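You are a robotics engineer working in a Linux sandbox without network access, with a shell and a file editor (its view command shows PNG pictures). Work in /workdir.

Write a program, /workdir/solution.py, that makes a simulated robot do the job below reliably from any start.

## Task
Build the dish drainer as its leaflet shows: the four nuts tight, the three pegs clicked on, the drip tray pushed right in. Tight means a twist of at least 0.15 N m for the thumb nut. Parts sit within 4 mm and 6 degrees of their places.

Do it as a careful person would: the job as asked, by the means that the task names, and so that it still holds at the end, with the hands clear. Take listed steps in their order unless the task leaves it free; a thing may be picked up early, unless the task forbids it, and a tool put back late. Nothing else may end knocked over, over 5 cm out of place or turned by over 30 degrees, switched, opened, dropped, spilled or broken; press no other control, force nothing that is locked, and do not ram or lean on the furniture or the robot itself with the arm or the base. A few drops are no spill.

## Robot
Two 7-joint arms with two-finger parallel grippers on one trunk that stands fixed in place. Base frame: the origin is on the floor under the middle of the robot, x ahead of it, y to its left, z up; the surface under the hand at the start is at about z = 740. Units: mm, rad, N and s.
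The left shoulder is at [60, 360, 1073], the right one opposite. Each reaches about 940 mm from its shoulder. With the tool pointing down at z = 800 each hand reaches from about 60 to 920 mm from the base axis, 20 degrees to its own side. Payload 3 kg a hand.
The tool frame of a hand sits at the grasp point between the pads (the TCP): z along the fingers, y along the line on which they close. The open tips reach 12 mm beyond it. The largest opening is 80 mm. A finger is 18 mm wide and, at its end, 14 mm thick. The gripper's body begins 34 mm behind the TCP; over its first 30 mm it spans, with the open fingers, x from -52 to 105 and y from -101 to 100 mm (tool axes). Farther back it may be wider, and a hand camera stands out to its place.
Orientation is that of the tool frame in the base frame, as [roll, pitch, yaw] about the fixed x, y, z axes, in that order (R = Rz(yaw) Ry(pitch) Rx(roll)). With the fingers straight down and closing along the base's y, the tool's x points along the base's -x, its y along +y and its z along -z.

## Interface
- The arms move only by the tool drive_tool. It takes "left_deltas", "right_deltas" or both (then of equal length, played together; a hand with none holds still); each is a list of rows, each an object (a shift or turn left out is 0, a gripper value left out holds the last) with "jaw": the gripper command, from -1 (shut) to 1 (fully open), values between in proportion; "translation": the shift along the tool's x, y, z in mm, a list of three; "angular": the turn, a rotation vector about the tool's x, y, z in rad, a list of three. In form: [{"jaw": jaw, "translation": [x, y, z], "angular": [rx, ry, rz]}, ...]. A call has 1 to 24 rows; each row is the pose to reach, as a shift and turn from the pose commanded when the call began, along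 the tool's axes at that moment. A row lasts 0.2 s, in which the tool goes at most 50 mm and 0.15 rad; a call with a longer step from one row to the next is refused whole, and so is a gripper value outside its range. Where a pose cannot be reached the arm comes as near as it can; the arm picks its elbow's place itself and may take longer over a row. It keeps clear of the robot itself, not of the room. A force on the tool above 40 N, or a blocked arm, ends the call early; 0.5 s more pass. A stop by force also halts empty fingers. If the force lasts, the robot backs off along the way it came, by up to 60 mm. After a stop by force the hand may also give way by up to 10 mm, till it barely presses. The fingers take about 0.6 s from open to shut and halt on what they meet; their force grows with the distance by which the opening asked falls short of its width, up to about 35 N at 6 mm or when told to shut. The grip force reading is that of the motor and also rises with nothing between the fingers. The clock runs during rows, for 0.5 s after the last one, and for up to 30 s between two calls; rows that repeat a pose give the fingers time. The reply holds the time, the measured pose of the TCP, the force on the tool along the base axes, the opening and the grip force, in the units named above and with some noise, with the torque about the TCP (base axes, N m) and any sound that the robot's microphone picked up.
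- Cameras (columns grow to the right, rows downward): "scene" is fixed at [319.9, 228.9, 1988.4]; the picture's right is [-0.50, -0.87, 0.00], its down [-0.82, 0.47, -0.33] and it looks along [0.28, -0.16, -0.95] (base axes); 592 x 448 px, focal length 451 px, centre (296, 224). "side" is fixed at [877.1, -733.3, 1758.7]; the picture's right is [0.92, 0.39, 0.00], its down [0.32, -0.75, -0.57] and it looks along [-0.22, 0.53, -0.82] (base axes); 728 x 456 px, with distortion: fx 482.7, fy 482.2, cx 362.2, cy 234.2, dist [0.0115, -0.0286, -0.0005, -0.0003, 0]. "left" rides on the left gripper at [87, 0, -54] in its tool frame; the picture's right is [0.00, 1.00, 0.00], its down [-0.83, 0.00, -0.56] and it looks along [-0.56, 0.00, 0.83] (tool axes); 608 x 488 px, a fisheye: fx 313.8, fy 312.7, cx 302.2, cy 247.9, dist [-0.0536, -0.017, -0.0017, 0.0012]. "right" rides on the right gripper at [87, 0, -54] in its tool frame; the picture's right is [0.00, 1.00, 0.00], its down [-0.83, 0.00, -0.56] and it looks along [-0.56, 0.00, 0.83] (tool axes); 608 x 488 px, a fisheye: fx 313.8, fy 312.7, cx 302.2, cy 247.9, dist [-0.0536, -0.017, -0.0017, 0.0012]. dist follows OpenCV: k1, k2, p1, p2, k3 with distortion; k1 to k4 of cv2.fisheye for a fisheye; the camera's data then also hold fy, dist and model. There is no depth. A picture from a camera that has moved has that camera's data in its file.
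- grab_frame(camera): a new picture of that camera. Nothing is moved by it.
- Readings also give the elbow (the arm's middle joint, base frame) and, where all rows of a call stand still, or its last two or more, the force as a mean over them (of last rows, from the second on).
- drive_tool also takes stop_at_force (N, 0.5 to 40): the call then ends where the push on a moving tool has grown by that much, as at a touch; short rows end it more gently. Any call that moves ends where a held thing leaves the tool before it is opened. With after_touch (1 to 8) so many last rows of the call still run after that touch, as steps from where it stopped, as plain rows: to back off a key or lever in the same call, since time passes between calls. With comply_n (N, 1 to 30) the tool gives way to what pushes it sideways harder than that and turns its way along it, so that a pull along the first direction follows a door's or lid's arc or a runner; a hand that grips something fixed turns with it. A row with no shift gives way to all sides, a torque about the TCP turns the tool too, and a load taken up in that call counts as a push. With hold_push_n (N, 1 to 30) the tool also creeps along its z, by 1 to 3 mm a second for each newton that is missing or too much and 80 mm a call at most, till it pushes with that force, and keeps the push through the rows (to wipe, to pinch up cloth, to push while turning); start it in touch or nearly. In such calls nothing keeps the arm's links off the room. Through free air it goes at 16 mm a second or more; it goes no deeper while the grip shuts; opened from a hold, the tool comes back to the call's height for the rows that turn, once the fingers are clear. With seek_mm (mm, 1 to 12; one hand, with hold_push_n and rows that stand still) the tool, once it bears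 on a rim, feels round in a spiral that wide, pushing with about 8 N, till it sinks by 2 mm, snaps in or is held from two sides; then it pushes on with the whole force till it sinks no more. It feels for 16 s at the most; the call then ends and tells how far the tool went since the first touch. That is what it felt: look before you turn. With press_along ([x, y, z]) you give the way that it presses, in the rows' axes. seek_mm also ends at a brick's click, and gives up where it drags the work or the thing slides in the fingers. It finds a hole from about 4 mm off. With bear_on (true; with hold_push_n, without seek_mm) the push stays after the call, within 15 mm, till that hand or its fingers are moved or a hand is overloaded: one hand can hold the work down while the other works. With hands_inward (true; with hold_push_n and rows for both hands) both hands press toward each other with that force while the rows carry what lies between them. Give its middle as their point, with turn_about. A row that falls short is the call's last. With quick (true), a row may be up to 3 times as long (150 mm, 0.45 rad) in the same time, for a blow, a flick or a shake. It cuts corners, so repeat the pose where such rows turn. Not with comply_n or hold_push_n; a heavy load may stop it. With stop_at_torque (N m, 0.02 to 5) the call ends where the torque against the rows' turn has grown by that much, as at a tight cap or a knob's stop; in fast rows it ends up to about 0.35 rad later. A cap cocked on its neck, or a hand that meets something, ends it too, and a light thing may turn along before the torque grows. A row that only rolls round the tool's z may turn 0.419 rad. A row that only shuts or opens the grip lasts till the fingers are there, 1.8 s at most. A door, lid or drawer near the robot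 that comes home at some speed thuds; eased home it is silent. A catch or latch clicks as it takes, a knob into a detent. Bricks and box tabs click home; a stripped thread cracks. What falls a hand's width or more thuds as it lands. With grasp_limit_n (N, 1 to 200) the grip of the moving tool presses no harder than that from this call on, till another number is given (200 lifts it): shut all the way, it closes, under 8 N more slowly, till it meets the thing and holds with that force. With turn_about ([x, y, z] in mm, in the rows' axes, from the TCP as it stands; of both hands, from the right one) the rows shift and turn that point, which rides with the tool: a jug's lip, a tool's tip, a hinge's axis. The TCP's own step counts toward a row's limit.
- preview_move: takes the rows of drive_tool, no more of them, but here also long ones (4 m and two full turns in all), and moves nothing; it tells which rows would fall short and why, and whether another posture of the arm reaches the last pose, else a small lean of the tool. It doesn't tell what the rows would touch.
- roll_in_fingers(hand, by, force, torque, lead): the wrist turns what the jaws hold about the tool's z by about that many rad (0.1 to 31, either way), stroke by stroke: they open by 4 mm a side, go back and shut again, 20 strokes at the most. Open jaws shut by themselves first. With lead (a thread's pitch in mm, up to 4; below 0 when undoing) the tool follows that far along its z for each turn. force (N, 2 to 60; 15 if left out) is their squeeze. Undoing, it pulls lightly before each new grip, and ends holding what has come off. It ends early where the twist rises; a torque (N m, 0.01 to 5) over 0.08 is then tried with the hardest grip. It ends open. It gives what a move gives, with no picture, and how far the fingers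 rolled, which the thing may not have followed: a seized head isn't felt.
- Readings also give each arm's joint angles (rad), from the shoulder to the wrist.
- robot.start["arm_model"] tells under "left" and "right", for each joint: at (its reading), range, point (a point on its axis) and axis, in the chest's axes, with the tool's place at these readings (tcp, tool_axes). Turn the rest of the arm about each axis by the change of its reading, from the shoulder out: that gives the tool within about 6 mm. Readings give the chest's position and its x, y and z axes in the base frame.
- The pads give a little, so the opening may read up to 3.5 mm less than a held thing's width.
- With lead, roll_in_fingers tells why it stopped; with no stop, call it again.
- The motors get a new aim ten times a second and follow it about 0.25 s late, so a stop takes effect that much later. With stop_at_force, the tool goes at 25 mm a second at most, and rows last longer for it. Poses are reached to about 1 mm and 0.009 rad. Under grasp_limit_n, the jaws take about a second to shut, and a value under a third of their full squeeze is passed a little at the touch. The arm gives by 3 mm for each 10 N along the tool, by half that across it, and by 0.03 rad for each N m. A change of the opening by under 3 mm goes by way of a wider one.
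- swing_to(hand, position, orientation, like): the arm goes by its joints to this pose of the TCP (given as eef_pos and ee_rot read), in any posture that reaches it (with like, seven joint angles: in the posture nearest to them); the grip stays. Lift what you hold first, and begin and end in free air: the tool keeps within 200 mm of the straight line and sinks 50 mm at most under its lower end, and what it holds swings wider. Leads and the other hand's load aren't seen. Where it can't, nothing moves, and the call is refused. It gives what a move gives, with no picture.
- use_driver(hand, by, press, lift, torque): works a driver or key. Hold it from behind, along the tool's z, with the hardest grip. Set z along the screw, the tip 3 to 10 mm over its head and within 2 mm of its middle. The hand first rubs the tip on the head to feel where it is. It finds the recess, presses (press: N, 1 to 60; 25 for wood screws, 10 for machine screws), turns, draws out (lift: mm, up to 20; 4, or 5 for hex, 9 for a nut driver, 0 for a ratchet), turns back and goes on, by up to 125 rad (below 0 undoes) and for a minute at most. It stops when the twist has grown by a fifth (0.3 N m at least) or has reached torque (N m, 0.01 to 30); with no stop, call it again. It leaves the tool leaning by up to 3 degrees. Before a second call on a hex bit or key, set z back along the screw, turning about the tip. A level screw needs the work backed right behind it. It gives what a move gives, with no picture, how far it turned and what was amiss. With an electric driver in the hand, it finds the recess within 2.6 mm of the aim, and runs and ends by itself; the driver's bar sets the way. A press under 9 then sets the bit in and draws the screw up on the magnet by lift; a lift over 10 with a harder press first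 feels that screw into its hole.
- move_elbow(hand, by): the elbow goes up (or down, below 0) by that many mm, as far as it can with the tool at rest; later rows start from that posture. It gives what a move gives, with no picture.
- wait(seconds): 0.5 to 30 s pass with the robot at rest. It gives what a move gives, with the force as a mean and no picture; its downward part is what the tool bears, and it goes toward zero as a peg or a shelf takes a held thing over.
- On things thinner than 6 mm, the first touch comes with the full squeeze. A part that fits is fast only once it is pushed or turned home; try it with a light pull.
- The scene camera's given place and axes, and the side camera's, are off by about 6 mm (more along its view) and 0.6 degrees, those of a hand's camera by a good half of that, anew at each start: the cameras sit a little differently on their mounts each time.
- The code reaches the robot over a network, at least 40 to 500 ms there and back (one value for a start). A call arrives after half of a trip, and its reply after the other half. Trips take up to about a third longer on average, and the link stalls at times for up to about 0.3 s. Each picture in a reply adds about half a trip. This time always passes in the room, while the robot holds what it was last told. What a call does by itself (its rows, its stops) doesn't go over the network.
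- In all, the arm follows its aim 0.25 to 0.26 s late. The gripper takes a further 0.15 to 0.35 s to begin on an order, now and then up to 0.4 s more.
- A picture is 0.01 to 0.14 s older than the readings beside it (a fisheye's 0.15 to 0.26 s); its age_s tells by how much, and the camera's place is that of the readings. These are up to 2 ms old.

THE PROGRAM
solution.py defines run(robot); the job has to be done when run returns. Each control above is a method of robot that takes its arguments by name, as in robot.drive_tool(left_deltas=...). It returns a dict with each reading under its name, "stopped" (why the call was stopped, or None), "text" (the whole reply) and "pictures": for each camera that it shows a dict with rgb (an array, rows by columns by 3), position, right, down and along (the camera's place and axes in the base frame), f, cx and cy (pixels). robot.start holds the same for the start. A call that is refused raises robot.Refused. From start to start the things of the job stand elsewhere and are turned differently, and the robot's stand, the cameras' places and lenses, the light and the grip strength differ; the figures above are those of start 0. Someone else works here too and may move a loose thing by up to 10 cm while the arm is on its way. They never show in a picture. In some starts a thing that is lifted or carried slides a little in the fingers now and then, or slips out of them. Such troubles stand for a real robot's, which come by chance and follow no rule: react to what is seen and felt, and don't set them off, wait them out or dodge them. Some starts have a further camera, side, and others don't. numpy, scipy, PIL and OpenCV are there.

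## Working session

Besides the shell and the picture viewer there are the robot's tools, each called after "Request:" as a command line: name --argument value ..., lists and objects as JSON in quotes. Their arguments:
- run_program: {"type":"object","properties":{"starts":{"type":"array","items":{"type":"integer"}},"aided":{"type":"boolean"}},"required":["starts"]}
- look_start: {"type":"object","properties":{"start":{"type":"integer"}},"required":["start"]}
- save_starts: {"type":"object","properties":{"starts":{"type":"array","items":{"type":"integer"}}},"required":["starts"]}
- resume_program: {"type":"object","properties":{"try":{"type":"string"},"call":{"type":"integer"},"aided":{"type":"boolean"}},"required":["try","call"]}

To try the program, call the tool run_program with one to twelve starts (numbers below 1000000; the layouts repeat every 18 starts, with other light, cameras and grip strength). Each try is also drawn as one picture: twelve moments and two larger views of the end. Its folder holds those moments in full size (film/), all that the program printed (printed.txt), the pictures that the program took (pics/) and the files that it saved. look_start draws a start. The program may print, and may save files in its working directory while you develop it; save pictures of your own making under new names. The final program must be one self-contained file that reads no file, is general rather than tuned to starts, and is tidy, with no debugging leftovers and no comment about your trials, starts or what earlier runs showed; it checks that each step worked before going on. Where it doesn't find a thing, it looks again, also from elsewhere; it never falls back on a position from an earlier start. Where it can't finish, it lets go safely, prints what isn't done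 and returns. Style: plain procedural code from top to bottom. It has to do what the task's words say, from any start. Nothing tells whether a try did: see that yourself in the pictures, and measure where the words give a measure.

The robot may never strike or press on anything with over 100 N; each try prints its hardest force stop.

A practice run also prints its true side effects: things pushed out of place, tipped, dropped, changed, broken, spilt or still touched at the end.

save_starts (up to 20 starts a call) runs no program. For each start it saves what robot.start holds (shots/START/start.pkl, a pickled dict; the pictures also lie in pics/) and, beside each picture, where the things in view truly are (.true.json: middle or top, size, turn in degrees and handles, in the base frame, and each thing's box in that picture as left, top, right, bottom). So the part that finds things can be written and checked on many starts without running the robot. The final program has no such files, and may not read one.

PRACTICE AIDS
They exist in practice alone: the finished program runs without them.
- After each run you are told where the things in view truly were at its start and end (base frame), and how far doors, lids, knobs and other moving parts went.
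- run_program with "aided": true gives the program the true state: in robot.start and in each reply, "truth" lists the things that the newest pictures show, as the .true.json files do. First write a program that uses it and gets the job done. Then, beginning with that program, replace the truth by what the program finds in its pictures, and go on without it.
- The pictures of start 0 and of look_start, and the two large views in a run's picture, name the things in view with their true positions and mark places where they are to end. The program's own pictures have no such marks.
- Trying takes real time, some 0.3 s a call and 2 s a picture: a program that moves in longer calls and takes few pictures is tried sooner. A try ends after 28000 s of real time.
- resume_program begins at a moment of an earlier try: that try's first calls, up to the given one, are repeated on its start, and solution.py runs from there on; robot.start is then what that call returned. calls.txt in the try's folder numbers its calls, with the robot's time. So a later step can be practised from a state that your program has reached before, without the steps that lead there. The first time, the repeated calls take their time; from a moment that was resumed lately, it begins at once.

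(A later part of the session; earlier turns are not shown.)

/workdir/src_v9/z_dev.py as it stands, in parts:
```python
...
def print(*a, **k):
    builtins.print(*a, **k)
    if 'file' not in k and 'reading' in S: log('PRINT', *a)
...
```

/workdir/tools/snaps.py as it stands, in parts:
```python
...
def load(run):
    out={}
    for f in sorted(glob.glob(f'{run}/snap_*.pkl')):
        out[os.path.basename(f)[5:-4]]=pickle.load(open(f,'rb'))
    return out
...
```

```bash
cd /workdir/runs/038_start1018; ls film; grep -n "LOOKOUTS\|PARKED\b" /workdir/src/*.py | head; python3 - <<'E'
import cv2,numpy as np,glob,json
F=sorted(glob.glob('pics/*left.png'))
for f in F: 
    j=json.load(open(f[:-3]+'json')); print(f,np.round(j['position']),np.round(j['along'],2))
ims=[cv2.resize(cv2.imread(f),(608,488)) for f in ['pics/000_side.png','pics/000_scene.png']+F[1:5]]
cv2.imwrite('/tmp/o.png',np.vstack([np.hstack(ims[:3]),np.hstack(ims[3:])]))
E
head -56 calls.txt | tr '\n' ';'
```

```text
00_0s.png
01_20s.png
02_49s.png
03_71s.png
04_90s.png
05_117s.png
06_141s.png
07_180s.png
08_216s.png
09_257s.png
10_322s.png
11_361s.png
/workdir/src/a_head.py:21:PARKED = np.array([430.0, 420.0, 1330.0])  # where the idle hand waits: on its own side, over the other one's way
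/workdir/src/c_arm.py:122:                gap_to_boxes(wrist * [1, -SIDE[hand], 1] - PARKED, IDLE_ARM) - 115]
/workdir/src/d_move.py:156:    travel(S['hand'], placed(pointing(0), PARKED * [1, SIDE[S['hand']], 1]))
/workdir/src/e_find.py:8:LOOKOUTS = [(400, 400, 0, -15), (680, 420, -60, -10), (580, 130, 75, -12), (380, 100, -10, 0)]  # x, y, yaw, pitch
/workdir/src/e_find.py:358:        for x, y, yaw, pitch in LOOKOUTS:
/workdir/src/e_find.py:398:    room = (distance_from(table) < 45) | footprints([S['frame']]) | (np.abs(GRID) < PARKED[:2] + 110).all(2)
pics/000_left.png [ 396.  227. 1092.] [ 0.56  0.   -0.83]
pics/024_left.png [ 403.  399. 1078.] [ 0.33  0.   -0.94]
pics/026_left.png [ 680.  419. 1078.] [ 0.2  -0.35 -0.91]
pics/031_left.png [ 581.  131. 1078.] [ 0.1   0.36 -0.93]
pics/034_left.png [ 382.  100. 1078.] [ 0.55 -0.1  -0.83]
pics/062_left.png [ 400.  399. 1079.] [ 0.33  0.   -0.94]
pics/065_left.png [ 681.  418. 1079.] [ 0.2  -0.36 -0.91]
pics/070_left.png [ 580.  131. 1078.] [ 0.1   0.36 -0.93]
pics/073_left.png [ 381.  102. 1078.] [ 0.55 -0.1  -0.83]
pics/102_left.png [ 402.  400. 1078.] [ 0.33 -0.   -0.94]
pics/105_left.png [ 681.  420. 1077.] [ 0.21 -0.35 -0.91]
pics/109_left.png [ 581.  130. 1080.] [ 0.1   0.36 -0.93]
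pics/113_left.png [ 383.  100. 1080.] [ 0.55 -0.1  -0.83]
pics/140_left.png [ 402.  400. 1078.] [ 0.33 -0.   -0.94]
pics/142_left.png [ 682.  420. 1078.] [ 0.2  -0.35 -0.91]
pics/145_left.png [ 581.  131. 1077.] [ 0.1   0.37 -0.92]
pics/148_left.png [ 383.  100. 1078.] [ 0.55 -0.1  -0.83]
pics/172_left.png [ 402.  399. 1078.] [ 0.33 -0.   -0.95]
pics/175_left.png [ 682.  418. 1077.] [ 0.2  -0.36 -0.91]
pics/179_left.png [ 581.  129. 1078.] [ 0.1   0.36 -0.93]
pics/182_left.png [ 383.   98. 1080.] [ 0.55 -0.09 -0.83]
pics/207_left.png [ 401.  398. 1078.] [ 0.33  0.   -0.94]
pics/209_left.png [ 680.  418. 1078.] [ 0.2  -0.35 -0.91]
pics/213_left.png [ 580.  130. 1077.] [ 0.1   0.36 -0.93]
pics/215_left.png [ 382.   98. 1078.] [ 0.55 -0.1  -0.83]
1 3.8 s drive_tool;2 6.3 s drive_tool;3 6.5 s grab_frame;4 9.7 s drive_tool;5 10.0 s grab_frame;6 13.0 s drive_tool;7 15.7 s drive_tool;8 15.9 s grab_frame;9 19.8 s drive_tool;10 20.0 s grab_frame;11 22.7 s drive_tool;12 23.9 s wait;13 24.9 s move_elbow;14 27.4 s drive_tool;15 28.6 s wait;16 29.6 s move_elbow;17 32.8 s drive_tool;18 33.9 s wait;19 34.1 s grab_frame;20 37.5 s drive_tool;21 37.7 s grab_frame;22 40.9 s drive_tool;23 42.0 s wait;24 44.7 s drive_tool;25 44.9 s grab_frame;26 48.8 s drive_tool;27 49.0 s grab_frame;28 54.5 s drive_tool;29 55.7 s wait;30 57.6 s drive_tool;31 59.1 s drive_tool;32 63.1 s drive_tool;33 64.3 s wait;34 67.4 s drive_tool;35 67.6 s grab_frame;36 70.9 s drive_tool;37 71.1 s grab_frame;38 74.2 s drive_tool;39 76.8 s drive_tool;40 77.0 s grab_frame;41 80.9 s drive_tool;42 81.1 s grab_frame;43 83.8 s drive_tool;44 85.0 s wait;45 86.2 s move_elbow;46 88.7 s drive_tool;47 89.7 s move_elbow;48 92.9 s drive_tool;49 93.1 s grab_frame;50 96.3 s drive_tool;51 96.5 s grab_frame;52 99.8 s drive_tool;53 101.0 s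 wait;54 103.8 s drive_tool;55 104.0 s grab_frame;56 107.8 s drive_tool;
```

View /tmp/o.png

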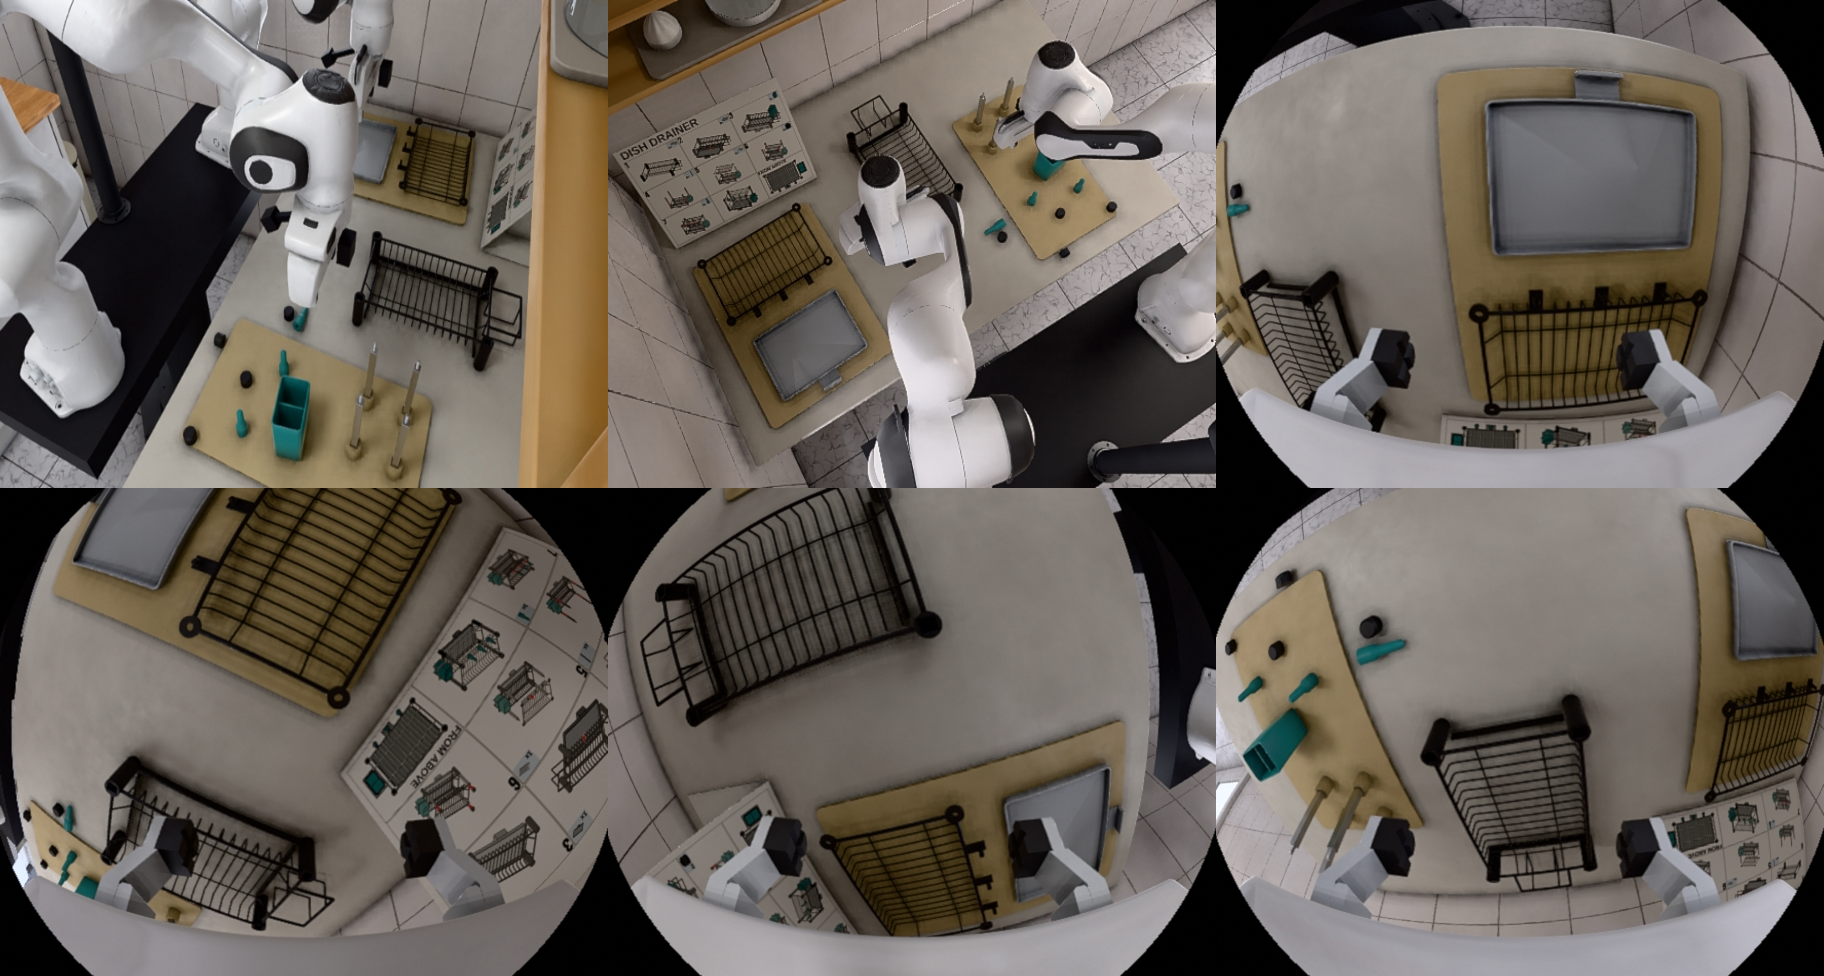

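```bash
cd /workdir; cat src/c_arm.py; cat src/z_dev.py
```

```text
# ---------------------------------------------------------------- what an arm can reach and what it would touch

def forward(hand, q):
    """The tool poses for these rows of joint angles, with a point and the axis of each joint."""
    arm, start = S['robot'].start['arm_model'][hand], S['robot'].start
    point, axis = np.array(arm['point']), np.array(arm['axis'])
    screw = np.zeros((7, 4, 4))
    screw[:, :3, :3], screw[:, :3, 3] = np.cross(np.eye(3), axis[:, None]), np.cross(point, axis)
    angle = (q - arm['at']).T[:, :, None, None]
    links = np.eye(4) + np.sin(angle) * screw[:, None] + (1 - np.cos(angle)) * (screw @ screw)[:, None]
    T = framed(start['chest position'], start['chest axes'])
    for k in range(7):
        T = links[k] = T @ links[k]
    points = np.einsum('knij,kj->nki', links[..., :3, :3], point) + links[..., :3, 3].transpose(1, 0, 2)
    return T @ framed(arm['tcp'], arm['tool_axes']), points, np.einsum('knij,kj->nki', links[..., :3, :3], axis)


def postures(hand, goals):
    """The joint angles, elbow up, for these tool poses, and how much play (rad) the arm has left in each."""
    goals = np.asarray(goals)
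    low, high = np.transpose(S['robot'].start['arm_model'][hand]['range'])
    low[3] = STRETCHED_ELBOW
    q = np.tile([0, 0.2, 0, 2.0, 0, 1.0, 0], (len(goals), 1))
    centre = (low[6] + high[6]) / 2
    for step in range(16):
        T, points, axes = forward(hand, q)
        error = np.hstack([(goals[:, :3, 3] - T[:, :3, 3]) / 300,
                           Rotation.from_matrix(goals[:, :3, :3] @ T[:, :3, :3].transpose(0, 2, 1)).as_rotvec()])
        if step == 0:
            out = goals[:, :3, 3] - points[:, 0]
            q[:, 0] = np.arctan2(out[:, 1], out[:, 0]) * axes[:, 0, 2]
            q[:, 6] = (error[:, 5] - q[:, 0] * axes[:, 0, 2]) * axes[:, 6, 2]
            continue
        J = np.concatenate([np.cross(axes, T[:, None, :3, 3] - points) / 300, axes], 2)
        relief = (np.maximum(low + 0.5 - q, 0) - np.maximum(q - high + 0.5, 0)) * 0.6 * (6 < step < 13)
        rest = error[..., None] - J.transpose(0, 2, 1) @ relief[..., None]
        change = relief + (J @ np.linalg.solve(J.transpose(0, 2, 1) @ J + 0.001 * np.eye(6), rest))[..., 0]
        q += change / np.maximum(1, np.abs(change).max(1, keepdims=True) / 0.35)
        q[:, 6] = centre + wrap(q[:, 6] - centre, 2 * np.pi)
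    swivel = np.abs(np.sin(q[:, 1]) * np.sin(q[:, 2]))
    play = np.minimum(np.minimum(q - low, high - q).min(1), 0.55 - swivel)
    return q, play - 30 * np.linalg.norm(error, axis=1)


def shoulder(hand):
    return forward(hand, np.zeros((1, 7)))[1][0, 0]


def cloud(kind):
    """Points all over a part, in its own axes."""
    if kind not in S['clouds']:
        points = []
        for piece in SHAPES[kind]:
            faces = piece[ConvexHull(piece).simplices]
            steps = np.linspace(0, 1, int(np.linalg.norm(np.ptp(piece, axis=0)) / 5) + 2)[:, None, None, None]
            points.append((faces + steps * (np.roll(faces, 1, axis=1) - faces)).reshape(-1, 3))
        points = np.vstack(points)
        S['clouds'][kind] = points[np.unique(np.round(points / 5), axis=0, return_index=True)[1]]
    return S['clouds'][kind]


def points_of(things):
    return np.vstack([np.zeros((0, 3))] + [apply(thing['pose'], cloud(thing['kind'])) for thing in things])


def middle(thing):
    return apply(thing['pose'], MIDDLE[thing['kind']])


def cells_under(points):
    cells = np.clip(np.round((points[..., :2] - GRID[0, 0]) / CELL).astype(int), 0, np.array(MAP) - 1)
    return cells[..., 0], cells[..., 1]


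def on_map(name, points):
    """The values of one of the table's maps under these points."""
    return S[name][cells_under(points)]


def ground(points, outside=0.01, inside=0.0):
    """The height of the table or a board under these points.  It rises evenly across a board's edge,
    between these distances from it."""
    return S['table'] + np.interp(on_map('off_boards', points), [-inside, outside], [BOARD, 0])


def hand_boxes(width):
    """The fingers (the first four) and the body of a hand as (x0, x1, y0, y1, z0, z1) in the tool's axes."""
    y = width / 2
    return np.array([(-9, 9, y, y + 15, -7, 12), (-9, 9, -y - 15, -y, -7, 12),
                     (-11, 11, y + 5, y + 25, -34, -7), (-11, 11, -y - 25, -y - 5, -34, -7),
                     (-21, 21, -102, 102, -50, -34), (-32, 32, -102, 102, -100, -50), (-52, -20, -25, 25, -76, -40),
                     (75, 110, -22, 22, -80, -44), (20, 100, -15, 15, -110, -65),
                     (-50, 50, -50, 50, -265, -100)], float)


def gap_to_boxes(points, boxes):
    outside = np.maximum(np.maximum(boxes[:, None, ::2] - points, points - boxes[:, None, 1::2]), 0)
    return np.sqrt(np.einsum('bpk,bpk->bp', outside, outside).min(initial=1e6))


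def trial(hand, poses, width, things, load=None):
    """For each tool pose: the play left to the arm, the least gap that the arm and its load keep to
    these things, the table, the arms' feet and the idle arm, and how far the hand sticks out of the
    room known to be free."""
    q, play = postures(hand, poses)
    joints = forward(hand, q)[1]
    points, boxes = points_of(things), hand_boxes(width)
    feet = shoulder(hand)[:2] * [[1, 1], [1, -1]]
    body = np.vstack([block(*box) for box in boxes[4:]])
    tips = np.vstack([block(*box) for box in boxes[:2]])
    gap, out = np.zeros(len(q)), np.zeros(len(q))
    for k in np.flatnonzero(play > -0.2):
        T = poses[k]
        own, corners, ends = apply(inv(T), points), apply(T, body), apply(T, tips)
        forearm = joints[k, 5] + np.outer([0, 0.25, 0.5], joints[k, 3] - joints[k, 5])
        wrist = np.array([joints[k, 5], apply(T, [0, 0, -205])])
        gaps = [gap_to_boxes(own[(np.abs(own - [20, 0, -120]) < [140, 140, 180]).all(1)], boxes),
                cdist(forearm, points).min(initial=1e3) - 70, forearm[:, 2].min() - 70 - S['table'],
                (corners[:, 2] - ground(corners, 40)).min(), 5 * (ends[:, 2] - ground(ends, 5, 6)).min(),
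                cdist(corners[:, :2], feet).min() - ARM_FOOT, cdist(wrist[:, :2], feet[1:]).min() - OTHER_ARM,
                gap_to_boxes(wrist * [1, -SIDE[hand], 1] - PARKED, IDLE_ARM) - 115]
        if load:
            bounds = np.stack([cloud(load['kind']).min(0), cloud(load['kind']).max(0)], 1).ravel()
            gaps.append(gap_to_boxes(apply(load['grip'], own), bounds[None]))
            corners = np.vstack([corners, apply(T @ inv(load['grip']), block(*bounds))])
        gap[k], out[k] = min(gaps), on_map('off_room', corners).max()
    return play, gap, out


def effort(hand, poses, width, things):
    """For each tool pose, how awkward it is to work there: 0 if easy, infinite if it can't be done."""
    play, gap, out = trial(hand, poses, width, things)
    beyond = np.maximum(-SIDE[hand] * np.asarray(poses)[:, 1, 3] - 100, 0)
    cost = 6 * np.maximum(0.35 - play, 0) + 3 * np.maximum(1 - gap / 20, 0) ** 2 + out / 20 + beyond / 150
    return np.where((play > 0.05) & (gap > 2), cost, np.inf)

import pickle, time, sys, traceback
np.set_printoptions(suppress=True, linewidth=200, precision=2)
L, R = 'left', 'right'
ORIGIN = {'drainer frame': (-28.5, 0, -36), 'drainer drip tray': (0, 16, -12), 'upper basket': (0, 8.5, -26.3), 'drainer cutlery cup': (0, 0, -50),
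          'square post': (0, 0, -83.5), 'thumb nut': (0, 0, -9.4), 'glass peg': (0, 0, -31)}
KIND = {'drainer frame': 'frame', 'drainer drip tray': 'tray', 'upper basket': 'basket', 'drainer cutlery cup': 'cup', 'square post': 'post', 'thumb nut': 'nut', 'glass peg': 'peg'}
def truth(name, T=None):
    out = []
    for t in T or S['robot'].start['truth']:
        if name in t['name'] and t['name'] in ORIGIN:
            P = shift(*t['centre']) @ turn(z=t['yaw']) @ shift(*ORIGIN[t['name']]); P[2, 3] = t['foot_top_z'][0]; out.append(P)
    return out
def pp(T): return '%s y%.1f t%s' % (spot(T).round(1), heading(T), np.degrees(np.arcsin(np.clip(T[:2, 2], -1, 1))).round(1))
def now(): return '%6.1f #%d' % (S['reading']['time_s'], S.get('calls', 0))
import builtins
def log(*a):
    if 'fake' in sys.argv[0] or '/tmp/' in sys.argv[0]: return builtins.print(now(), '  ' * S.get('depth', 0), *a)
    with open('dev.log', 'a') as f: builtins.print(now(), '  ' * S.get('depth', 0), *a, file=f)
def print(*a, **k):
    builtins.print(*a, **k)
    if 'file' not in k and 'reading' in S: log('PRINT', *a)
def true_near(thing):
    c = middle(thing); T = [t for t in S.get('truth', []) if KIND.get(t['name']) == thing['kind']]
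    if not T: return ''
    t = min(T, key=lambda t: np.linalg.norm(t['centre'] - c)); o = -np.array(ORIGIN[t['name']])
    return 'ERR %s y%.0f tilt %s' % ((apply(thing['pose'], o) - t['centre']).round(1), wrap(heading(thing['pose']) - t['yaw'], 360 / SYMMETRY[thing['kind']]), t['tilt'])
def wrapped(name, before=None, after=None, nest=False):
    f = globals()[name]
    def g(*a, **k):
        if before: before(*a, **k)
        S['depth'] = S.get('depth', 0) + nest
        try: r = f(*a, **k)
        finally: S['depth'] = S.get('depth', 0) - nest
        if after: after(r, *a, **k)
        return r
    globals()[name] = g
def _called(r, name, **k):
    t = S['reading']['text']; h = S['hand']
    rd = S['reading']; rows = k.get(h + '_deltas', [])
    with open('calls.log', 'a') as f:
        print(now(), sys._getframe(3).f_code.co_name, '<'.join(fr.name for fr in traceback.extract_stack()[-5:-13:-1] if fr.name not in ('g', 'follow', 'drive', 'persist', 'build', 'run')), name, h[0], len(rows), rows and np.round(rows[-1].get('translation', 0), 1), {a: b for a, b in k.items() if 'deltas' not in a},
              'STOP ' + r[:90] if r else '', spot(tool(h)), 'F', force(h), 'M', rd[h + '_moment'], 'w', opening(h), 'q', np.round(rd[h + '_joint angles'], 2), 'e', np.round(rd[h + '_elbow']), file=f)
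    extra = [l for l in t.split('\n') if l and not l.startswith(('stops so far', 'stopped', 'left_', 'right_', 'chest', 'time', 'truth', 'the right tool went', 'the left tool went', 'left joints', 'right joints'))]
    if (r and not any(w in r for w in ('force on the tool changed', 'torque grew'))) or extra: log('!', name, (r or '')[:230], extra, spot(tool(h)), force(h))
def _count(*a, **k): S['calls'] = S.get('calls', 0) + 1
wrapped('call', _count, _called)
def picture(hand):
    _count(); r = S['robot'].grab_frame(camera=hand); S['truth'] = r.get('truth', [])
    pic = prepared(hand, r['pictures'][hand], opening(hand))
    with open('shot_%04d.pkl' % S['calls'], 'wb') as f:
        pickle.dump({'pic': {k: v for k, v in r['pictures'][hand].items() if k != 'rgb'}, 'png': cv2.imencode('.png', pic['rgb'])[1], 'hand': hand, 'truth': S['truth'],
                     'read': {k: v for k, v in S['reading'].items() if k not in ('pictures', 'truth')},
                     'S': {k: S.get(k) for k in ('camera', 'mount', 'things', 'load', 'frame', 'table', 'calibrated', 'neutral', 'hand')}}, f)
    return pic
def checkpoint(step, *a):
    log('==', step.__name__, *a); S['step'] = step.__name__, a, len(mounted('peg'))
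    with open('state_%04d.pkl' % S.get('calls', 0), 'wb') as f:
        pickle.dump({k: v for k, v in S.items() if k not in ('robot', 'reading', 'clouds', 'truth')}, f)
wrapped('persist', checkpoint)
wrapped('calibrate', None, lambda r, pics: log('calibrated', pp(S['frame']['pose']), {h: (m * [1, 1, 1, 1e3, 1e3, 1e3]).round(1) for h, m in S['mount'].items()}))
wrapped('search', None, lambda r, kind, *a: log('found', kind, [pp(t['pose']) for t in r]))
wrapped('choose_site', None, lambda r: log('site', pp(r[0]), [t['kind'] for t in r[1]]))
wrapped('locate', None, lambda r, t: log('located', t['kind'], pp(t['pose']), '%.2f' % agreement(r, t['kind'], t['pose']), true_near(t)))
wrapped('find_again', lambda t: log('FIND AGAIN', t['kind']))
wrapped('locate_drainer', lambda: log('LOCATE DRAINER'))
wrapped('set_aside', lambda t, *a: log('set aside', t['kind']), nest=True)
wrapped('recover', lambda: log('RECOVER'), nest=True)
def _closed(r, t, way):
    G = way['style']['grip']; log('closed', way['hand'], t['kind'], 'cost %.1f' % way['cost'], 'pitch %.0f' % (180 - lean(G)), 'w', opening(way['hand']), 'path', way['path'])
wrapped('close_on', None, _closed)
def _regard0(*a, **k): S['g0'] = S['load']['grip']
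wrapped('regard', _regard0, lambda r, *a, **k: log('regard', spot(inv(S['load']['grip']) @ S['g0']).round(1), 'r%s' % np.degrees(rotvec(inv(S['load']['grip']) @ S['g0'])).round(1), '%.2f' % agreement(r, S['load']['kind'], S['load']['pose']), true_near(S['load'])))
def _follow0(pics): S['f0'] = S['frame']['pose']
wrapped('follow_drainer', _follow0, lambda r, pics: log('drainer', pp(inv(S['f0']) @ S['frame']['pose']) if r else 'NOT SEEN', len(pics)))
wrapped('lower', None, lambda r, goal, *a: log('lowered', pp(inv(goal) @ S['load']['pose']), force(S['hand']), bool(S['reading']['stopped'])))
wrapped('click_on', None, lambda r, goal: log('clicked', r, pp(inv(goal) @ S['load']['pose']), force(S['hand'])))
wrapped('push_tray', None, lambda r: log('pushed', r, S['hand'], pp(inv(S['frame']['pose']) @ mounted('tray')[0]['pose'])))
wrapped('seen_on_seat', None, lambda r, t: log('on seat', t['kind'], 'NOT SEEN' if r is None else pp(r), true_near(t)))
def _rolled(r, hand, angle, down=0, regrip=False, **k):
    j = S['reading'][hand + '_joint angles'][6]
    if not regrip: S['turned'] = S.get('turned', 0) + abs(j - S['j0'])
    if r: log('roll stopped', '%.1f' % S['turned'], spot(tool(hand)), force(hand), S['reading'][hand + '_moment'])
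wrapped('roll', lambda hand, *a, **k: S.update(j0=S['reading'][hand + '_joint angles'][6]), _rolled)
wrapped('make_tight', None, lambda r, hand: log('tight', r, 'turned %.1f' % S.pop('turned', 0), 'twist %.2f' % twist(hand), spot(tool(hand)), force(hand)))
def _call_text(name, **k):
    try: return _call(name, **k)
    except Trouble:
        log('TEXT', repr(S['reading']['text'])[:900]); raise
_call, call = call, _call_text
_build0 = build
def build():
    try: _build0()
    except Exception:
        log(traceback.format_exc()); raise
```

Request:
save_starts --starts '[1018,1017]'

```text
shots/1018: start.pkl, pics/000_scene.true.json, pics/000_right.true.json, pics/000_left.true.json, pics/000_side.true.json
shots/1017: start.pkl, pics/000_scene.true.json, pics/000_right.true.json, pics/000_left.true.json, pics/000_side.true.json
```

```bash
cd /workdir; cat tools/dev.py; sed -n 1,95p src/e_find.py; sed -n 1,45p src/a_head.py; cat runs/038_start1018/pics/024_left.json
```

```text
import sys,pickle,types,time,glob,os
sys.path.insert(0,'/workdir'); sys.path.insert(0,'/workdir/tools')
from solution import *
import solution
from builtins import print
from snaps import load
from mont import mont
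START0=pickle.load(open('/workdir/shots/0/start.pkl','rb'))
S.update(tried=[],mount={L:np.zeros(6),R:np.zeros(6)},calibrated=True,clouds={},table=740.0,things=[],load=None,hand=R,robot=types.SimpleNamespace(start=START0),reading=START0)
def pics_of(run,*names):
    D=load(run); out=[]
    for k,d in D.items():
        if not names or any(n in k for n in names):
            if 'mount' in d: S['mount']=dict(d['mount'])
            h=d['pic']['hand']; S['camera']={h:inv(tool(h,d['read']))@camera_pose(d['pic'])}; p=prepared(h,d['pic'],d['read'][h+'_gripper_width']); p['name']=k; out.append(p)
    return out
REL={}
def shot(run,n,state=True):
    """picture number n (call number) of a run; restores the state of that moment"""
    d=pickle.load(open(f'/workdir/runs/{run}/shot_{n:04d}.pkl','rb'))
    if state: S.update(d['S']); S['reading']=d['read']; S['truth']=d['truth']
    if 'camera' not in d['S']: S['camera']={d['hand']:inv(tool(d['hand'],d['read']))@camera_pose(d['pic'])}
    p=prepared(d['hand'],dict(d['pic'],rgb=cv2.imdecode(d['png'],1)),d['read'][d['hand']+'_gripper_width']); p['name']=f'{run} {n}'; p['truth']=d['truth']
    return p
def shots(run,a=0,b=9999): return [n for n in sorted(int(f[-8:-4]) for f in glob.glob(f'/workdir/runs/{run}/shot_*.pkl')) if a<=n<=b]
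def restore(run,n):
    k=max(int(f[-8:-4]) for f in glob.glob(f'/workdir/runs/{run}/state_*.pkl') if int(f[-8:-4])<=n)
    S.update(pickle.load(open(f'/workdir/runs/{run}/state_{k:04d}.pkl','rb')))
def draw(pic,items,size=None,zoom=2,reach=2.5):
    im=cv2.resize((255*(pic['rgb']/255.)**0.75).astype(np.uint8),None,fx=zoom,fy=zoom,interpolation=cv2.INTER_CUBIC); allp=[]
    for kind,T in items:
        if kind=='holder': continue
        m=matches(pic,kind,T,reach)
        for px,o,f in zip(m['pixel'],m['offset'],m['found']):
            c=(0,255,0) if f and abs(o)<1.3 else (255,0,0)
            x,y=np.round((px+.5)*zoom-.5).astype(int); im[max(y,0):y+1+(zoom>2),max(x,0):x+1+(zoom>2)]=c
        allp.append(m['pixel'])
    if size:
        P=np.vstack(allp+[np.zeros((0,2))]); c=(P.min(0)+P.max(0))/2*zoom if len(P) else np.array([300,240])*zoom
        x=int(np.clip(c[0]-size/2,0,im.shape[1]-size)); y=int(np.clip(c[1]-size/2,0,im.shape[0]-size)); im=im[y:y+size,x:x+size]
    return np.ascontiguousarray(im[::-1,::-1])
STARTS=(0,1,2,4,5,7,9,10,11,13,15,16)
def true_of(run):
    T=pickle.load(open(run+'/truth.pkl','rb'))
    return [{'kind':KIND[n],'pose':P} for n in KIND for P in truth(n,T)]
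def calibrated(s,*names):
    S['calibrated']=True
    run=f'runs/020_start{s}'; pics=pics_of(run,*names); S['mount']=dict(pickle.load(open('tools/mounts.pkl','rb'))[s][0])
    return pics,true_of(run)


# ---------------------------------------------------------------- finding parts anywhere on the table

SLICES = {'frame': [FRAME_RIM], 'basket': [BASKET_RIM], 'tray': [12], 'cup': [15, 55, 95], 'peg': [12], 'nut': [10],
          'post': range(45, 146, 20)}
DISTANCE = {'frame': 270, 'basket': 260, 'tray': 250, 'cup': 200, 'post': 190, 'peg': 160, 'nut': 140}
LOOKOUTS = [(400, 400, 0, -15), (680, 420, -60, -10), (580, 130, 75, -12), (380, 100, -10, 0)]  # x, y, yaw, pitch
FLOORS = {'frame': FRAME_RIM - 28.5, 'basket': BASKET_RIM - 28.5, 'tray': 4}  # where a dropped part may come to lie
POST_SIDES = (-7.2, 7.2)  # about how far a post's outline is from its axis
SURE = 0.58  # the share of its outline by which a part counts as seen
VERY_SURE = 0.8  # the share that leaves no doubt


def blurred(image, mm):
    return cv2.GaussianBlur(np.asarray(image, np.float32), (0, 0), mm / CELL)


def area(*outlines):
    """A map of the convex hulls of these sets of points."""
    mask = np.zeros(MAP, np.uint8)
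    for points in outlines:
        cells = np.round((points[:, :2] - GRID[0, 0]) / CELL).astype(np.int32)
        cv2.fillConvexPoly(mask, cv2.convexHull(cells[:, ::-1].copy()), 1)
    return mask > 0


def distance_from(mask):
    return np.minimum(cv2.distanceTransform((~mask).astype(np.uint8), cv2.DIST_L2, 5), 1e4) * CELL


def footprints(things):
    return area(*[points_of([thing]) for thing in things])


def known():
    return [thing for thing in others(S['load']) if thing['kind'] != 'holder' and not thing.get('lost')]


def floors():
    """A map of the height of the floors of the frame, the basket and the tray; 0 elsewhere."""
    heights = np.zeros(MAP)
    for thing in known():
        if thing['kind'] in FLOORS:
            corners = apply(raised(thing['pose'], FLOORS[thing['kind']]), block(-122, 122, -80, 80, 0, 0))
            heights = np.maximum(heights, area(corners) * corners[:, 2].mean())
    return heights


def taken():
    """A map of the places where a part is known to be, but for those floors that are being searched."""
    small = [thing for thing in known() if thing['kind'] not in FLOORS]
    return footprints(known()) & (S['floors'] == 0) | footprints(small)


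def from_above(pic, image, height, aside=0.0):
    """What an image shows at this height (and so far aside), as a map of the table, and how well it sees each cell."""
    out = GRID[::3, ::3] - eye(pic)[0][:2]
    across = out[..., ::-1] * [1, -1] / (np.linalg.norm(out, axis=2, keepdims=True) + 1e-6)
    points = np.dstack([GRID[::3, ::3] + aside * across, np.full(out.shape[:2], height)])
    coarse = np.dstack([project(pic, points), np.sum((points - eye(pic)[0]) ** 2, 2)]).astype(np.float32)
    fine = cv2.warpAffine(coarse, np.eye(2, 3) * 3, MAP[::-1], borderMode=cv2.BORDER_REPLICATE)
    pixels, closeness = fine[..., :2], np.minimum(1e5 / fine[..., 2], 1.5)
    return sample(image, pixels), (sample(pic['free'], pixels) > 250) * closeness


def upright_edges(pic):
    """An image of the edges that point at the spot under the camera."""
    out = np.dstack(np.indices(pic['free'].shape)[::-1]) - project(pic, eye(pic)[0] - [0, 0, 100])
    out /= np.linalg.norm(out, axis=2, keepdims=True) + 1e-6
    down, right = np.gradient(cv2.GaussianBlur(cue(pic, 'any'), (0, 0), 0.7), axis=(0, 1))
    across = np.linalg.norm(right * out[..., 1:] - down * out[..., :1], axis=2)
    along = np.linalg.norm(right * out[..., :1] + down * out[..., 1:], axis=2)
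    return cv2.dilate(np.clip((across - 3 * along) / 0.025, 0, 1).astype(np.float32), np.ones((3, 3)))


def evidence(pic, kind):
    """A map of how much a picture speaks for such a part, and the weight of each cell."""
    heights = [np.maximum(S['table'] + BOARD / 2, S['floors'][::3, ::3]) + z for z in SLICES[kind]]
    if kind == 'post':
        image = upright_edges(pic)
        sides = [[from_above(pic, image, z, aside) for z in heights] for aside in POST_SIDES]
        shown, weight = np.moveaxis(sides, 2, 0)
        return ((shown * weight).sum(1) / (weight.sum(1) + 1e-6)).min(0) - 0.3, weight.mean((0, 1))
    image = cue(pic, 'blue' if kind == 'tray' else COLOUR[kind][0])
    shown, weight = np.moveaxis([from_above(pic, image, z) for z in heights], 1, 0)
    if kind == 'tray':
        shown = np.clip(shown - S['neutral'][pic['hand']], -0.02, 0.12)
    if kind in ('cup', 'peg'):
        shown = np.log(np.clip(shown, 0.02, 0.2) / 0.02)
    return shown.mean(0), weight.min(0)


def likeness(pics, kind):
    """For each cell of the map, how much it looks like the place of such a part, and at which yaw."""
"""Builds the dish drainer in the order of its leaflet: frame, tray, cup, posts, basket, nuts, pegs.

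Poses are 4 x 4 matrices in the base frame (mm).  Every part is found by fitting its outline to
the pictures of the hand cameras, and is looked at again before it is gripped, in the fingers, and
in its place.
"""
from itertools import combinations, islice, product

import cv2
import numpy as np
from scipy.spatial import ConvexHull
from scipy.spatial.distance import cdist
from scipy.spatial.transform import Rotation

SIDE = {'right': -1, 'left': 1}
STRETCHED_ELBOW = 0.7  # rad; with less bend the arm is at the end of its reach
ARM_FOOT = 110.0  # kept free round the axis of an arm's foot
OTHER_ARM = 250.0  # the wrist of a hand that crosses over keeps so far from the other arm's foot
BOARD = 8.0  # the thickness of the boards on which the parts are laid out
CEILING = 1075.0  # over the table the tool stays below this, clear of anything that hangs there
PARKED = np.array([430.0, 420.0, 1330.0])  # where the idle hand waits: on its own side, over the other one's way
IDLE_ARM = np.array([(-110, 40, -102, 102, -12, 300), (-500, 0, -130, 50, 0, 300)], float)  # boxes about that place
CELL = 3.0  # the table's maps have cells of this size
GRID = np.stack(np.meshgrid(np.arange(180, 1080, CELL), np.arange(-750, 750, CELL), indexing='ij'), -1)
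MAP = GRID.shape[:2]

S = {}  # what is known in this run: readings, camera corrections, the poses of the things


class Trouble(Exception):
    """A step that could not be done."""


# ---------------------------------------------------------------- geometry

def unit(v):
    return np.asarray(v, float) / np.linalg.norm(v, axis=-1, keepdims=True)


def shift(x=0.0, y=0.0, z=0.0):
    T = np.eye(4)
    T[:3, 3] = x, y, z
    return T


{"position": [403.2, 398.8, 1078.0], "right": [-0.002, 1.0, 0.0007], "down": [0.9437, 0.0016, 0.3308], "along": [0.3308, 0.0013, -0.9437], "f": 313.8, "cx": 302.2, "cy": 247.9, "fy": 312.7, "dist": [-0.0536, -0.017, -0.0017, 0.0012], "model": "fisheye", "age_s": 0.162}
```

```bash
cd /workdir; sed -n 330,448p src/g_steps.py
```

```text
            settle(hand, placed(plumb, [*centre[:2], tool(hand)[2, 3]]), within=1.0, tries=1)
        if stopped:
            reached.append(make_tight(hand))
            if reached[-1] > TIGHT or min(reached[-2:]) > TIGHT_ENOUGH:
                break
    else:
        raise Trouble('the nut does not get tight')
    release()
    nut.update(done=True, pose=seat)
    print('A nut is tight at %.2f N m.' % max(reached))


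def make_tight(hand):
    """Turns a seated nut on in small steps with the hardest grip.  Gives the greatest twist that this reaches."""
    grip(hand, 0, grasp_limit_n=200)
    twists = [0, 0]
    for _ in range(20):
        roll(hand, 0.06)
        twists.append(twist(hand))
        if np.mean(twists[-2:]) > TIGHT:
            return np.mean(twists[-2:])
    return np.convolve(twists, np.ones(3) / 3).max()


def inspect():
    """Looks whether the cup and the pegs are in their places at the end."""
    for thing in mounted('cup', 'peg'):
        offset = seen_on_seat(thing)
        thing['done'] = offset is not None and np.linalg.norm(spot(offset)) < 4


def recover():
    """Gets the hand clear after a mishap, and puts back what it holds."""
    hand, load = S['hand'], S['load']
    if load and 'seat' in load:
        release()
    elif load:
        put_down(load['home'])
    else:
        if 5 < opening(hand) < 30:
            grip(hand, opening(hand) + 15)
        if tool(hand)[2, 3] < CEILING - STANDOFF:
            move(hand, aim(hand) @ shift(z=-STANDOFF / 2), stride=10, stop_at_force=10)


def find_lost():
    """Looks for all that has been dropped or moved, so that no hand runs into it."""
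    if S['frame'].get('lost'):
        locate_drainer()
    for thing in loose(*SEATS):
        if thing.get('lost'):
            find_again(thing)


def persist(step, *arguments):
    """Does a step, and begins it anew, in the end with other grips, if something goes wrong."""
    S['tried'] = []
    for attempt in range(6):
        try:
            if attempt:
                recover()
            if step is not survey:
                find_lost()
            return step(*arguments)
        except Trouble as trouble:
            print('Setback: %s.' % trouble)
    raise Trouble('the same step has gone wrong again and again')


def give_up():
    """Lets go of whatever the hand holds, where it came from or else right below, and takes the hand away."""
    for step in (recover, let_down, park):
        try:
            step()
        except Trouble as trouble:
            print('Setback: %s.' % trouble)


def let_down():
    """Lowers the load onto what is below it, and lets go."""
    if S['load']:
        hand = S['hand']
        move(hand, raised(aim(hand), S['table'] - 3 - points_of([S['load']])[:, 2].min()), stride=5, stop_at_force=5)
        release()


def build():
    persist(survey)
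    persist(place_frame)
    persist(fit_tray)
    for kind in ('cup', 'post', 'basket'):
        for _ in range(NUMBER[kind]):
            persist(fit_part, kind)
    for _ in range(NUMBER['nut']):
        persist(fit_nut)
    for _ in range(NUMBER['peg']):
        persist(fit_peg)
    persist(fit_tray)
    persist(inspect)
    persist(park)


def report():
    missing = {kind: NUMBER[kind] - sum(bool(thing.get('done')) for thing in mounted(kind)) for kind in SEATS}
    if any(missing.values()):
        print('Not done: %s.' % ', '.join('%d x %s' % (count, kind) for kind, count in missing.items() if count))
    else:
        print('The dish drainer is built.')


def run(robot):
    S.update(robot=robot, reading=robot.start, table=740.0, clouds={}, things=[], load=None, hand='left')
    S['aim'] = {hand: tool(hand) for hand in SIDE}
    try:
        build()
    except Exception as trouble:  # whatever has gone wrong, the hand has to let go
        print('Giving up: %s.' % trouble)
        give_up()
    report()
```

View /workdir/runs/038_start1017/film.png

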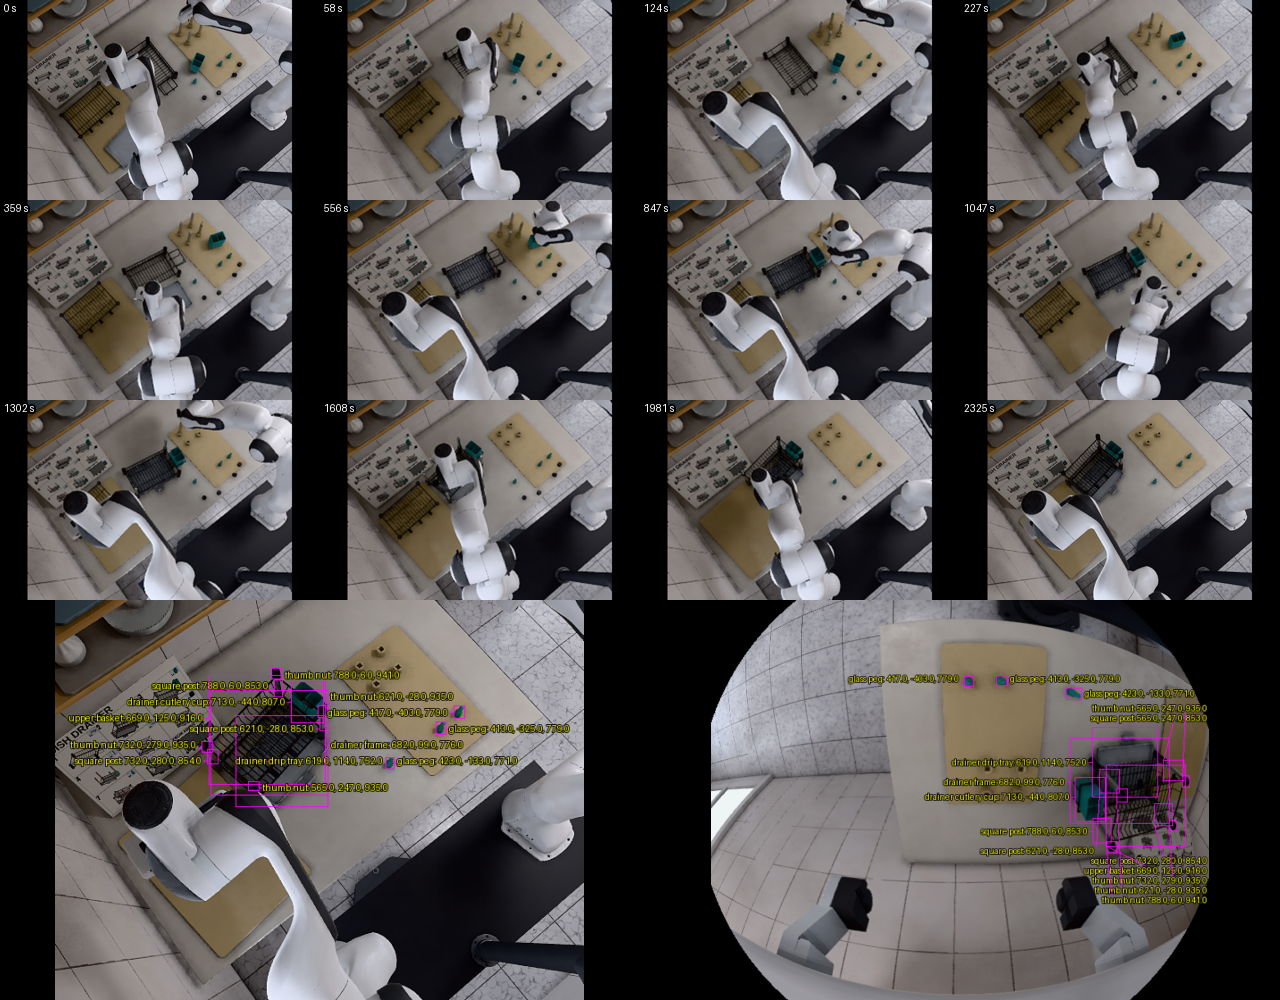

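```bash
cd /workdir/runs/038_start1017; python3 - <<'E'
import cv2,numpy as np,glob,json,os
F=[f for f in sorted(glob.glob('pics/*.png'),key=lambda f:int(os.path.basename(f).split('_')[0])) if '/000' not in f]
G=[l.split() for l in open('calls.txt') if 'grab' in l]
print(len(F),len(G)); ims=[]
for k,(f,g) in enumerate(zip(F,G)):
    if 1560<float(g[1])<1900:
        j=json.load(open(f[:-3]+'json')); print(k,f,g[:2],np.round(j['position']),np.round(j['along'],2))
        im=cv2.resize(cv2.imread(f),(380,305)); cv2.putText(im,'%d %s'%(k,g[1]),(5,20),0,0.7,(0,255,255),2); ims.append(im)
ims=ims[:25]; ims+=[ims[0]*0]*(-len(ims)%5)
cv2.imwrite('/tmp/o.png',np.vstack([np.hstack(ims[i:i+5]) for i in range(0,len(ims),5)]))
E
awk '$2>1600 && $2<1800' calls.txt | tr '\n' ';'
```

```text
208 208
155 pics/762_left.png ['703', '1564.5'] [ 428.  -49. 1082.] [ 0.53  0.19 -0.83]
156 pics/774_left.png ['715', '1592.7'] [ 590.  172. 1003.] [ 0.1  -0.55 -0.83]
157 pics/777_left.png ['718', '1597.9'] [ 477.  -31. 1005.] [ 0.53  0.19 -0.83]
158 pics/780_left.png ['721', '1601.8'] [ 411.  -36. 1097.] [ 0.53  0.19 -0.83]
159 pics/786_left.png ['726', '1609.6'] [ 584.  267. 1096.] [ 0.1  -0.56 -0.83]
160 pics/789_left.png ['729', '1614.8'] [ 776.   40. 1135.] [-0.38  0.   -0.92]
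161 pics/792_left.png ['732', '1622.8'] [ 707.  253. 1004.] [-0.1  -0.55 -0.83]
162 pics/796_left.png ['736', '1629.2'] [ 530.  106. 1004.] [ 0.57  0.   -0.82]
163 pics/798_left.png ['738', '1633.3'] [550. 369. 990.] [ 0.43  0.37 -0.82]
164 pics/801_left.png ['741', '1638.5'] [552. 559. 992.] [ 0.43 -0.36 -0.83]
165 pics/803_left.png ['743', '1642.9'] [559. 514. 875.] [ 0.17 -0.54 -0.82]
166 pics/808_left.png ['748', '1652.4'] [566. 516. 869.] [ 0.18 -0.54 -0.82]
167 pics/811_left.png ['751', '1661.3'] [578. 168. 993.] [ 0.22 -0.53 -0.82]
168 pics/818_left.png ['758', '1671.4'] [577. 166. 968.] [ 0.22 -0.52 -0.82]
169 pics/823_left.png ['763', '1679.4'] [ 622.  221. 1082.] [ 0.28 -0.49 -0.83]
170 pics/826_left.png ['766', '1684.7'] [ 591.   55. 1082.] [ 0.43  0.36 -0.83]
171 pics/836_right.png ['775', '1700.7'] [ 287. -344.  894.] [ 0.15 -0.05 -0.99]
172 pics/839_right.png ['778', '1709.4'] [ 461. -409.  851.] [-0.81  0.3  -0.51]
173 pics/843_right.png ['782', '1716.7'] [ 366. -248.  826.] [-0.43 -0.74 -0.51]
174 pics/845_right.png ['784', '1720.3'] [ 265. -118.  832.] [ 0.17 -0.94 -0.31]
175 pics/850_right.png ['789', '1735.8'] [ 273. -337.  893.] [ 0.19 -0.12 -0.97]
176 pics/854_right.png ['793', '1743.9'] [ 253. -344.  891.] [ 0.19 -0.12 -0.98]
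177 pics/859_right.png ['798', '1755.5'] [ 642.  -37. 1074.] [ 0.14 -0.04 -0.99]
178 pics/869_right.png ['808', '1773.3'] [ 642. -140. 1107.] [-0.1   0.55 -0.83]
179 pics/872_right.png ['811', '1778.5'] [ 509.  -29. 1107.] [ 0.56 -0.   -0.83]
180 pics/874_right.png ['813', '1781.5'] [ 549.   15. 1052.] [ 0.48 -0.28 -0.83]
181 pics/920_right.png ['857', '1888.9'] [ 263. -219.  890.] [ 0.12  0.1  -0.99]
182 pics/923_right.png ['860', '1897.4'] [ 342. -101.  820.] [-0.43 -0.75 -0.51]
719 1600.5 s drive_tool;720 1601.7 s wait;721 1601.8 s grab_frame;722 1604.7 s drive_tool;723 1605.8 s wait;724 1608.2 s drive_tool;725 1609.4 s wait;726 1609.6 s grab_frame;727 1612.3 s drive_tool;728 1614.6 s drive_tool;729 1614.8 s grab_frame;730 1621.4 s drive_tool;731 1622.6 s wait;732 1622.8 s grab_frame;733 1625.5 s drive_tool;734 1626.7 s wait;735 1629.0 s drive_tool;736 1629.2 s grab_frame;737 1633.0 s drive_tool;738 1633.3 s grab_frame;739 1637.2 s drive_tool;740 1638.3 s wait;741 1638.5 s grab_frame;742 1642.7 s drive_tool;743 1642.9 s grab_frame;744 1646.2 s drive_tool;745 1647.5 s drive_tool;746 1649.2 s drive_tool;747 1652.2 s drive_tool;748 1652.4 s grab_frame;749 1657.8 s drive_tool;750 1661.1 s drive_tool;751 1661.3 s grab_frame;752 1662.9 s drive_tool;753 1664.2 s drive_tool;754 1665.5 s drive_tool;755 1666.8 s drive_tool;756 1668.2 s drive_tool;757 1671.2 s drive_tool;758 1671.4 s grab_frame;759 1673.5 s drive_tool;760 1675.6 s drive_tool;761 1678.0 s drive_tool;762 1679.2 s wait;763 1679.4 s grab_frame;764 1682.1 s drive_tool;765 1684.4 s drive_tool;766 1684.7 s grab_frame;767 1688.2 s drive_tool;768 1689.4 s wait;769 1690.5 s move_elbow;770 1693.0 s drive_tool;771 1694.2 s wait;772 1695.2 s move_elbow;773 1698.0 s drive_tool;774 1700.5 s drive_tool;775 1700.7 s grab_frame;776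 1705.7 s drive_tool;777 1709.2 s drive_tool;778 1709.4 s grab_frame;779 1712.9 s drive_tool;780 1715.3 s drive_tool;781 1716.5 s wait;782 1716.7 s grab_frame;783 1720.1 s drive_tool;784 1720.3 s grab_frame;785 1727.3 s drive_tool;786 1730.8 s drive_tool;787 1734.4 s drive_tool;788 1735.5 s wait;789 1735.8 s grab_frame;790 1739.0 s drive_tool;791 1740.8 s drive_tool;792 1743.7 s drive_tool;793 1743.9 s grab_frame;794 1749.3 s drive_tool;795 1750.6 s wait;796 1754.2 s drive_tool;797 1755.3 s wait;798 1755.5 s grab_frame;799 1757.9 s drive_tool;800 1759.2 s drive_tool;801 1760.5 s drive_tool;802 1761.8 s drive_tool;803 1763.1 s drive_tool;804 1765.3 s drive_tool;805 1767.0 s drive_tool;806 1769.1 s drive_tool;807 1773.1 s drive_tool;808 1773.3 s grab_frame;809 1776.0 s drive_tool;810 1778.3 s drive_tool;811 1778.5 s grab_frame;812 1781.3 s drive_tool;813 1781.5 s grab_frame;814 1784.8 s drive_tool;815 1786.1 s drive_tool;816 1787.4 s drive_tool;817 1789.1 s drive_tool;818 1790.2 s drive_tool;819 1795.9 s drive_tool;820 1797.2 s drive_tool;
```

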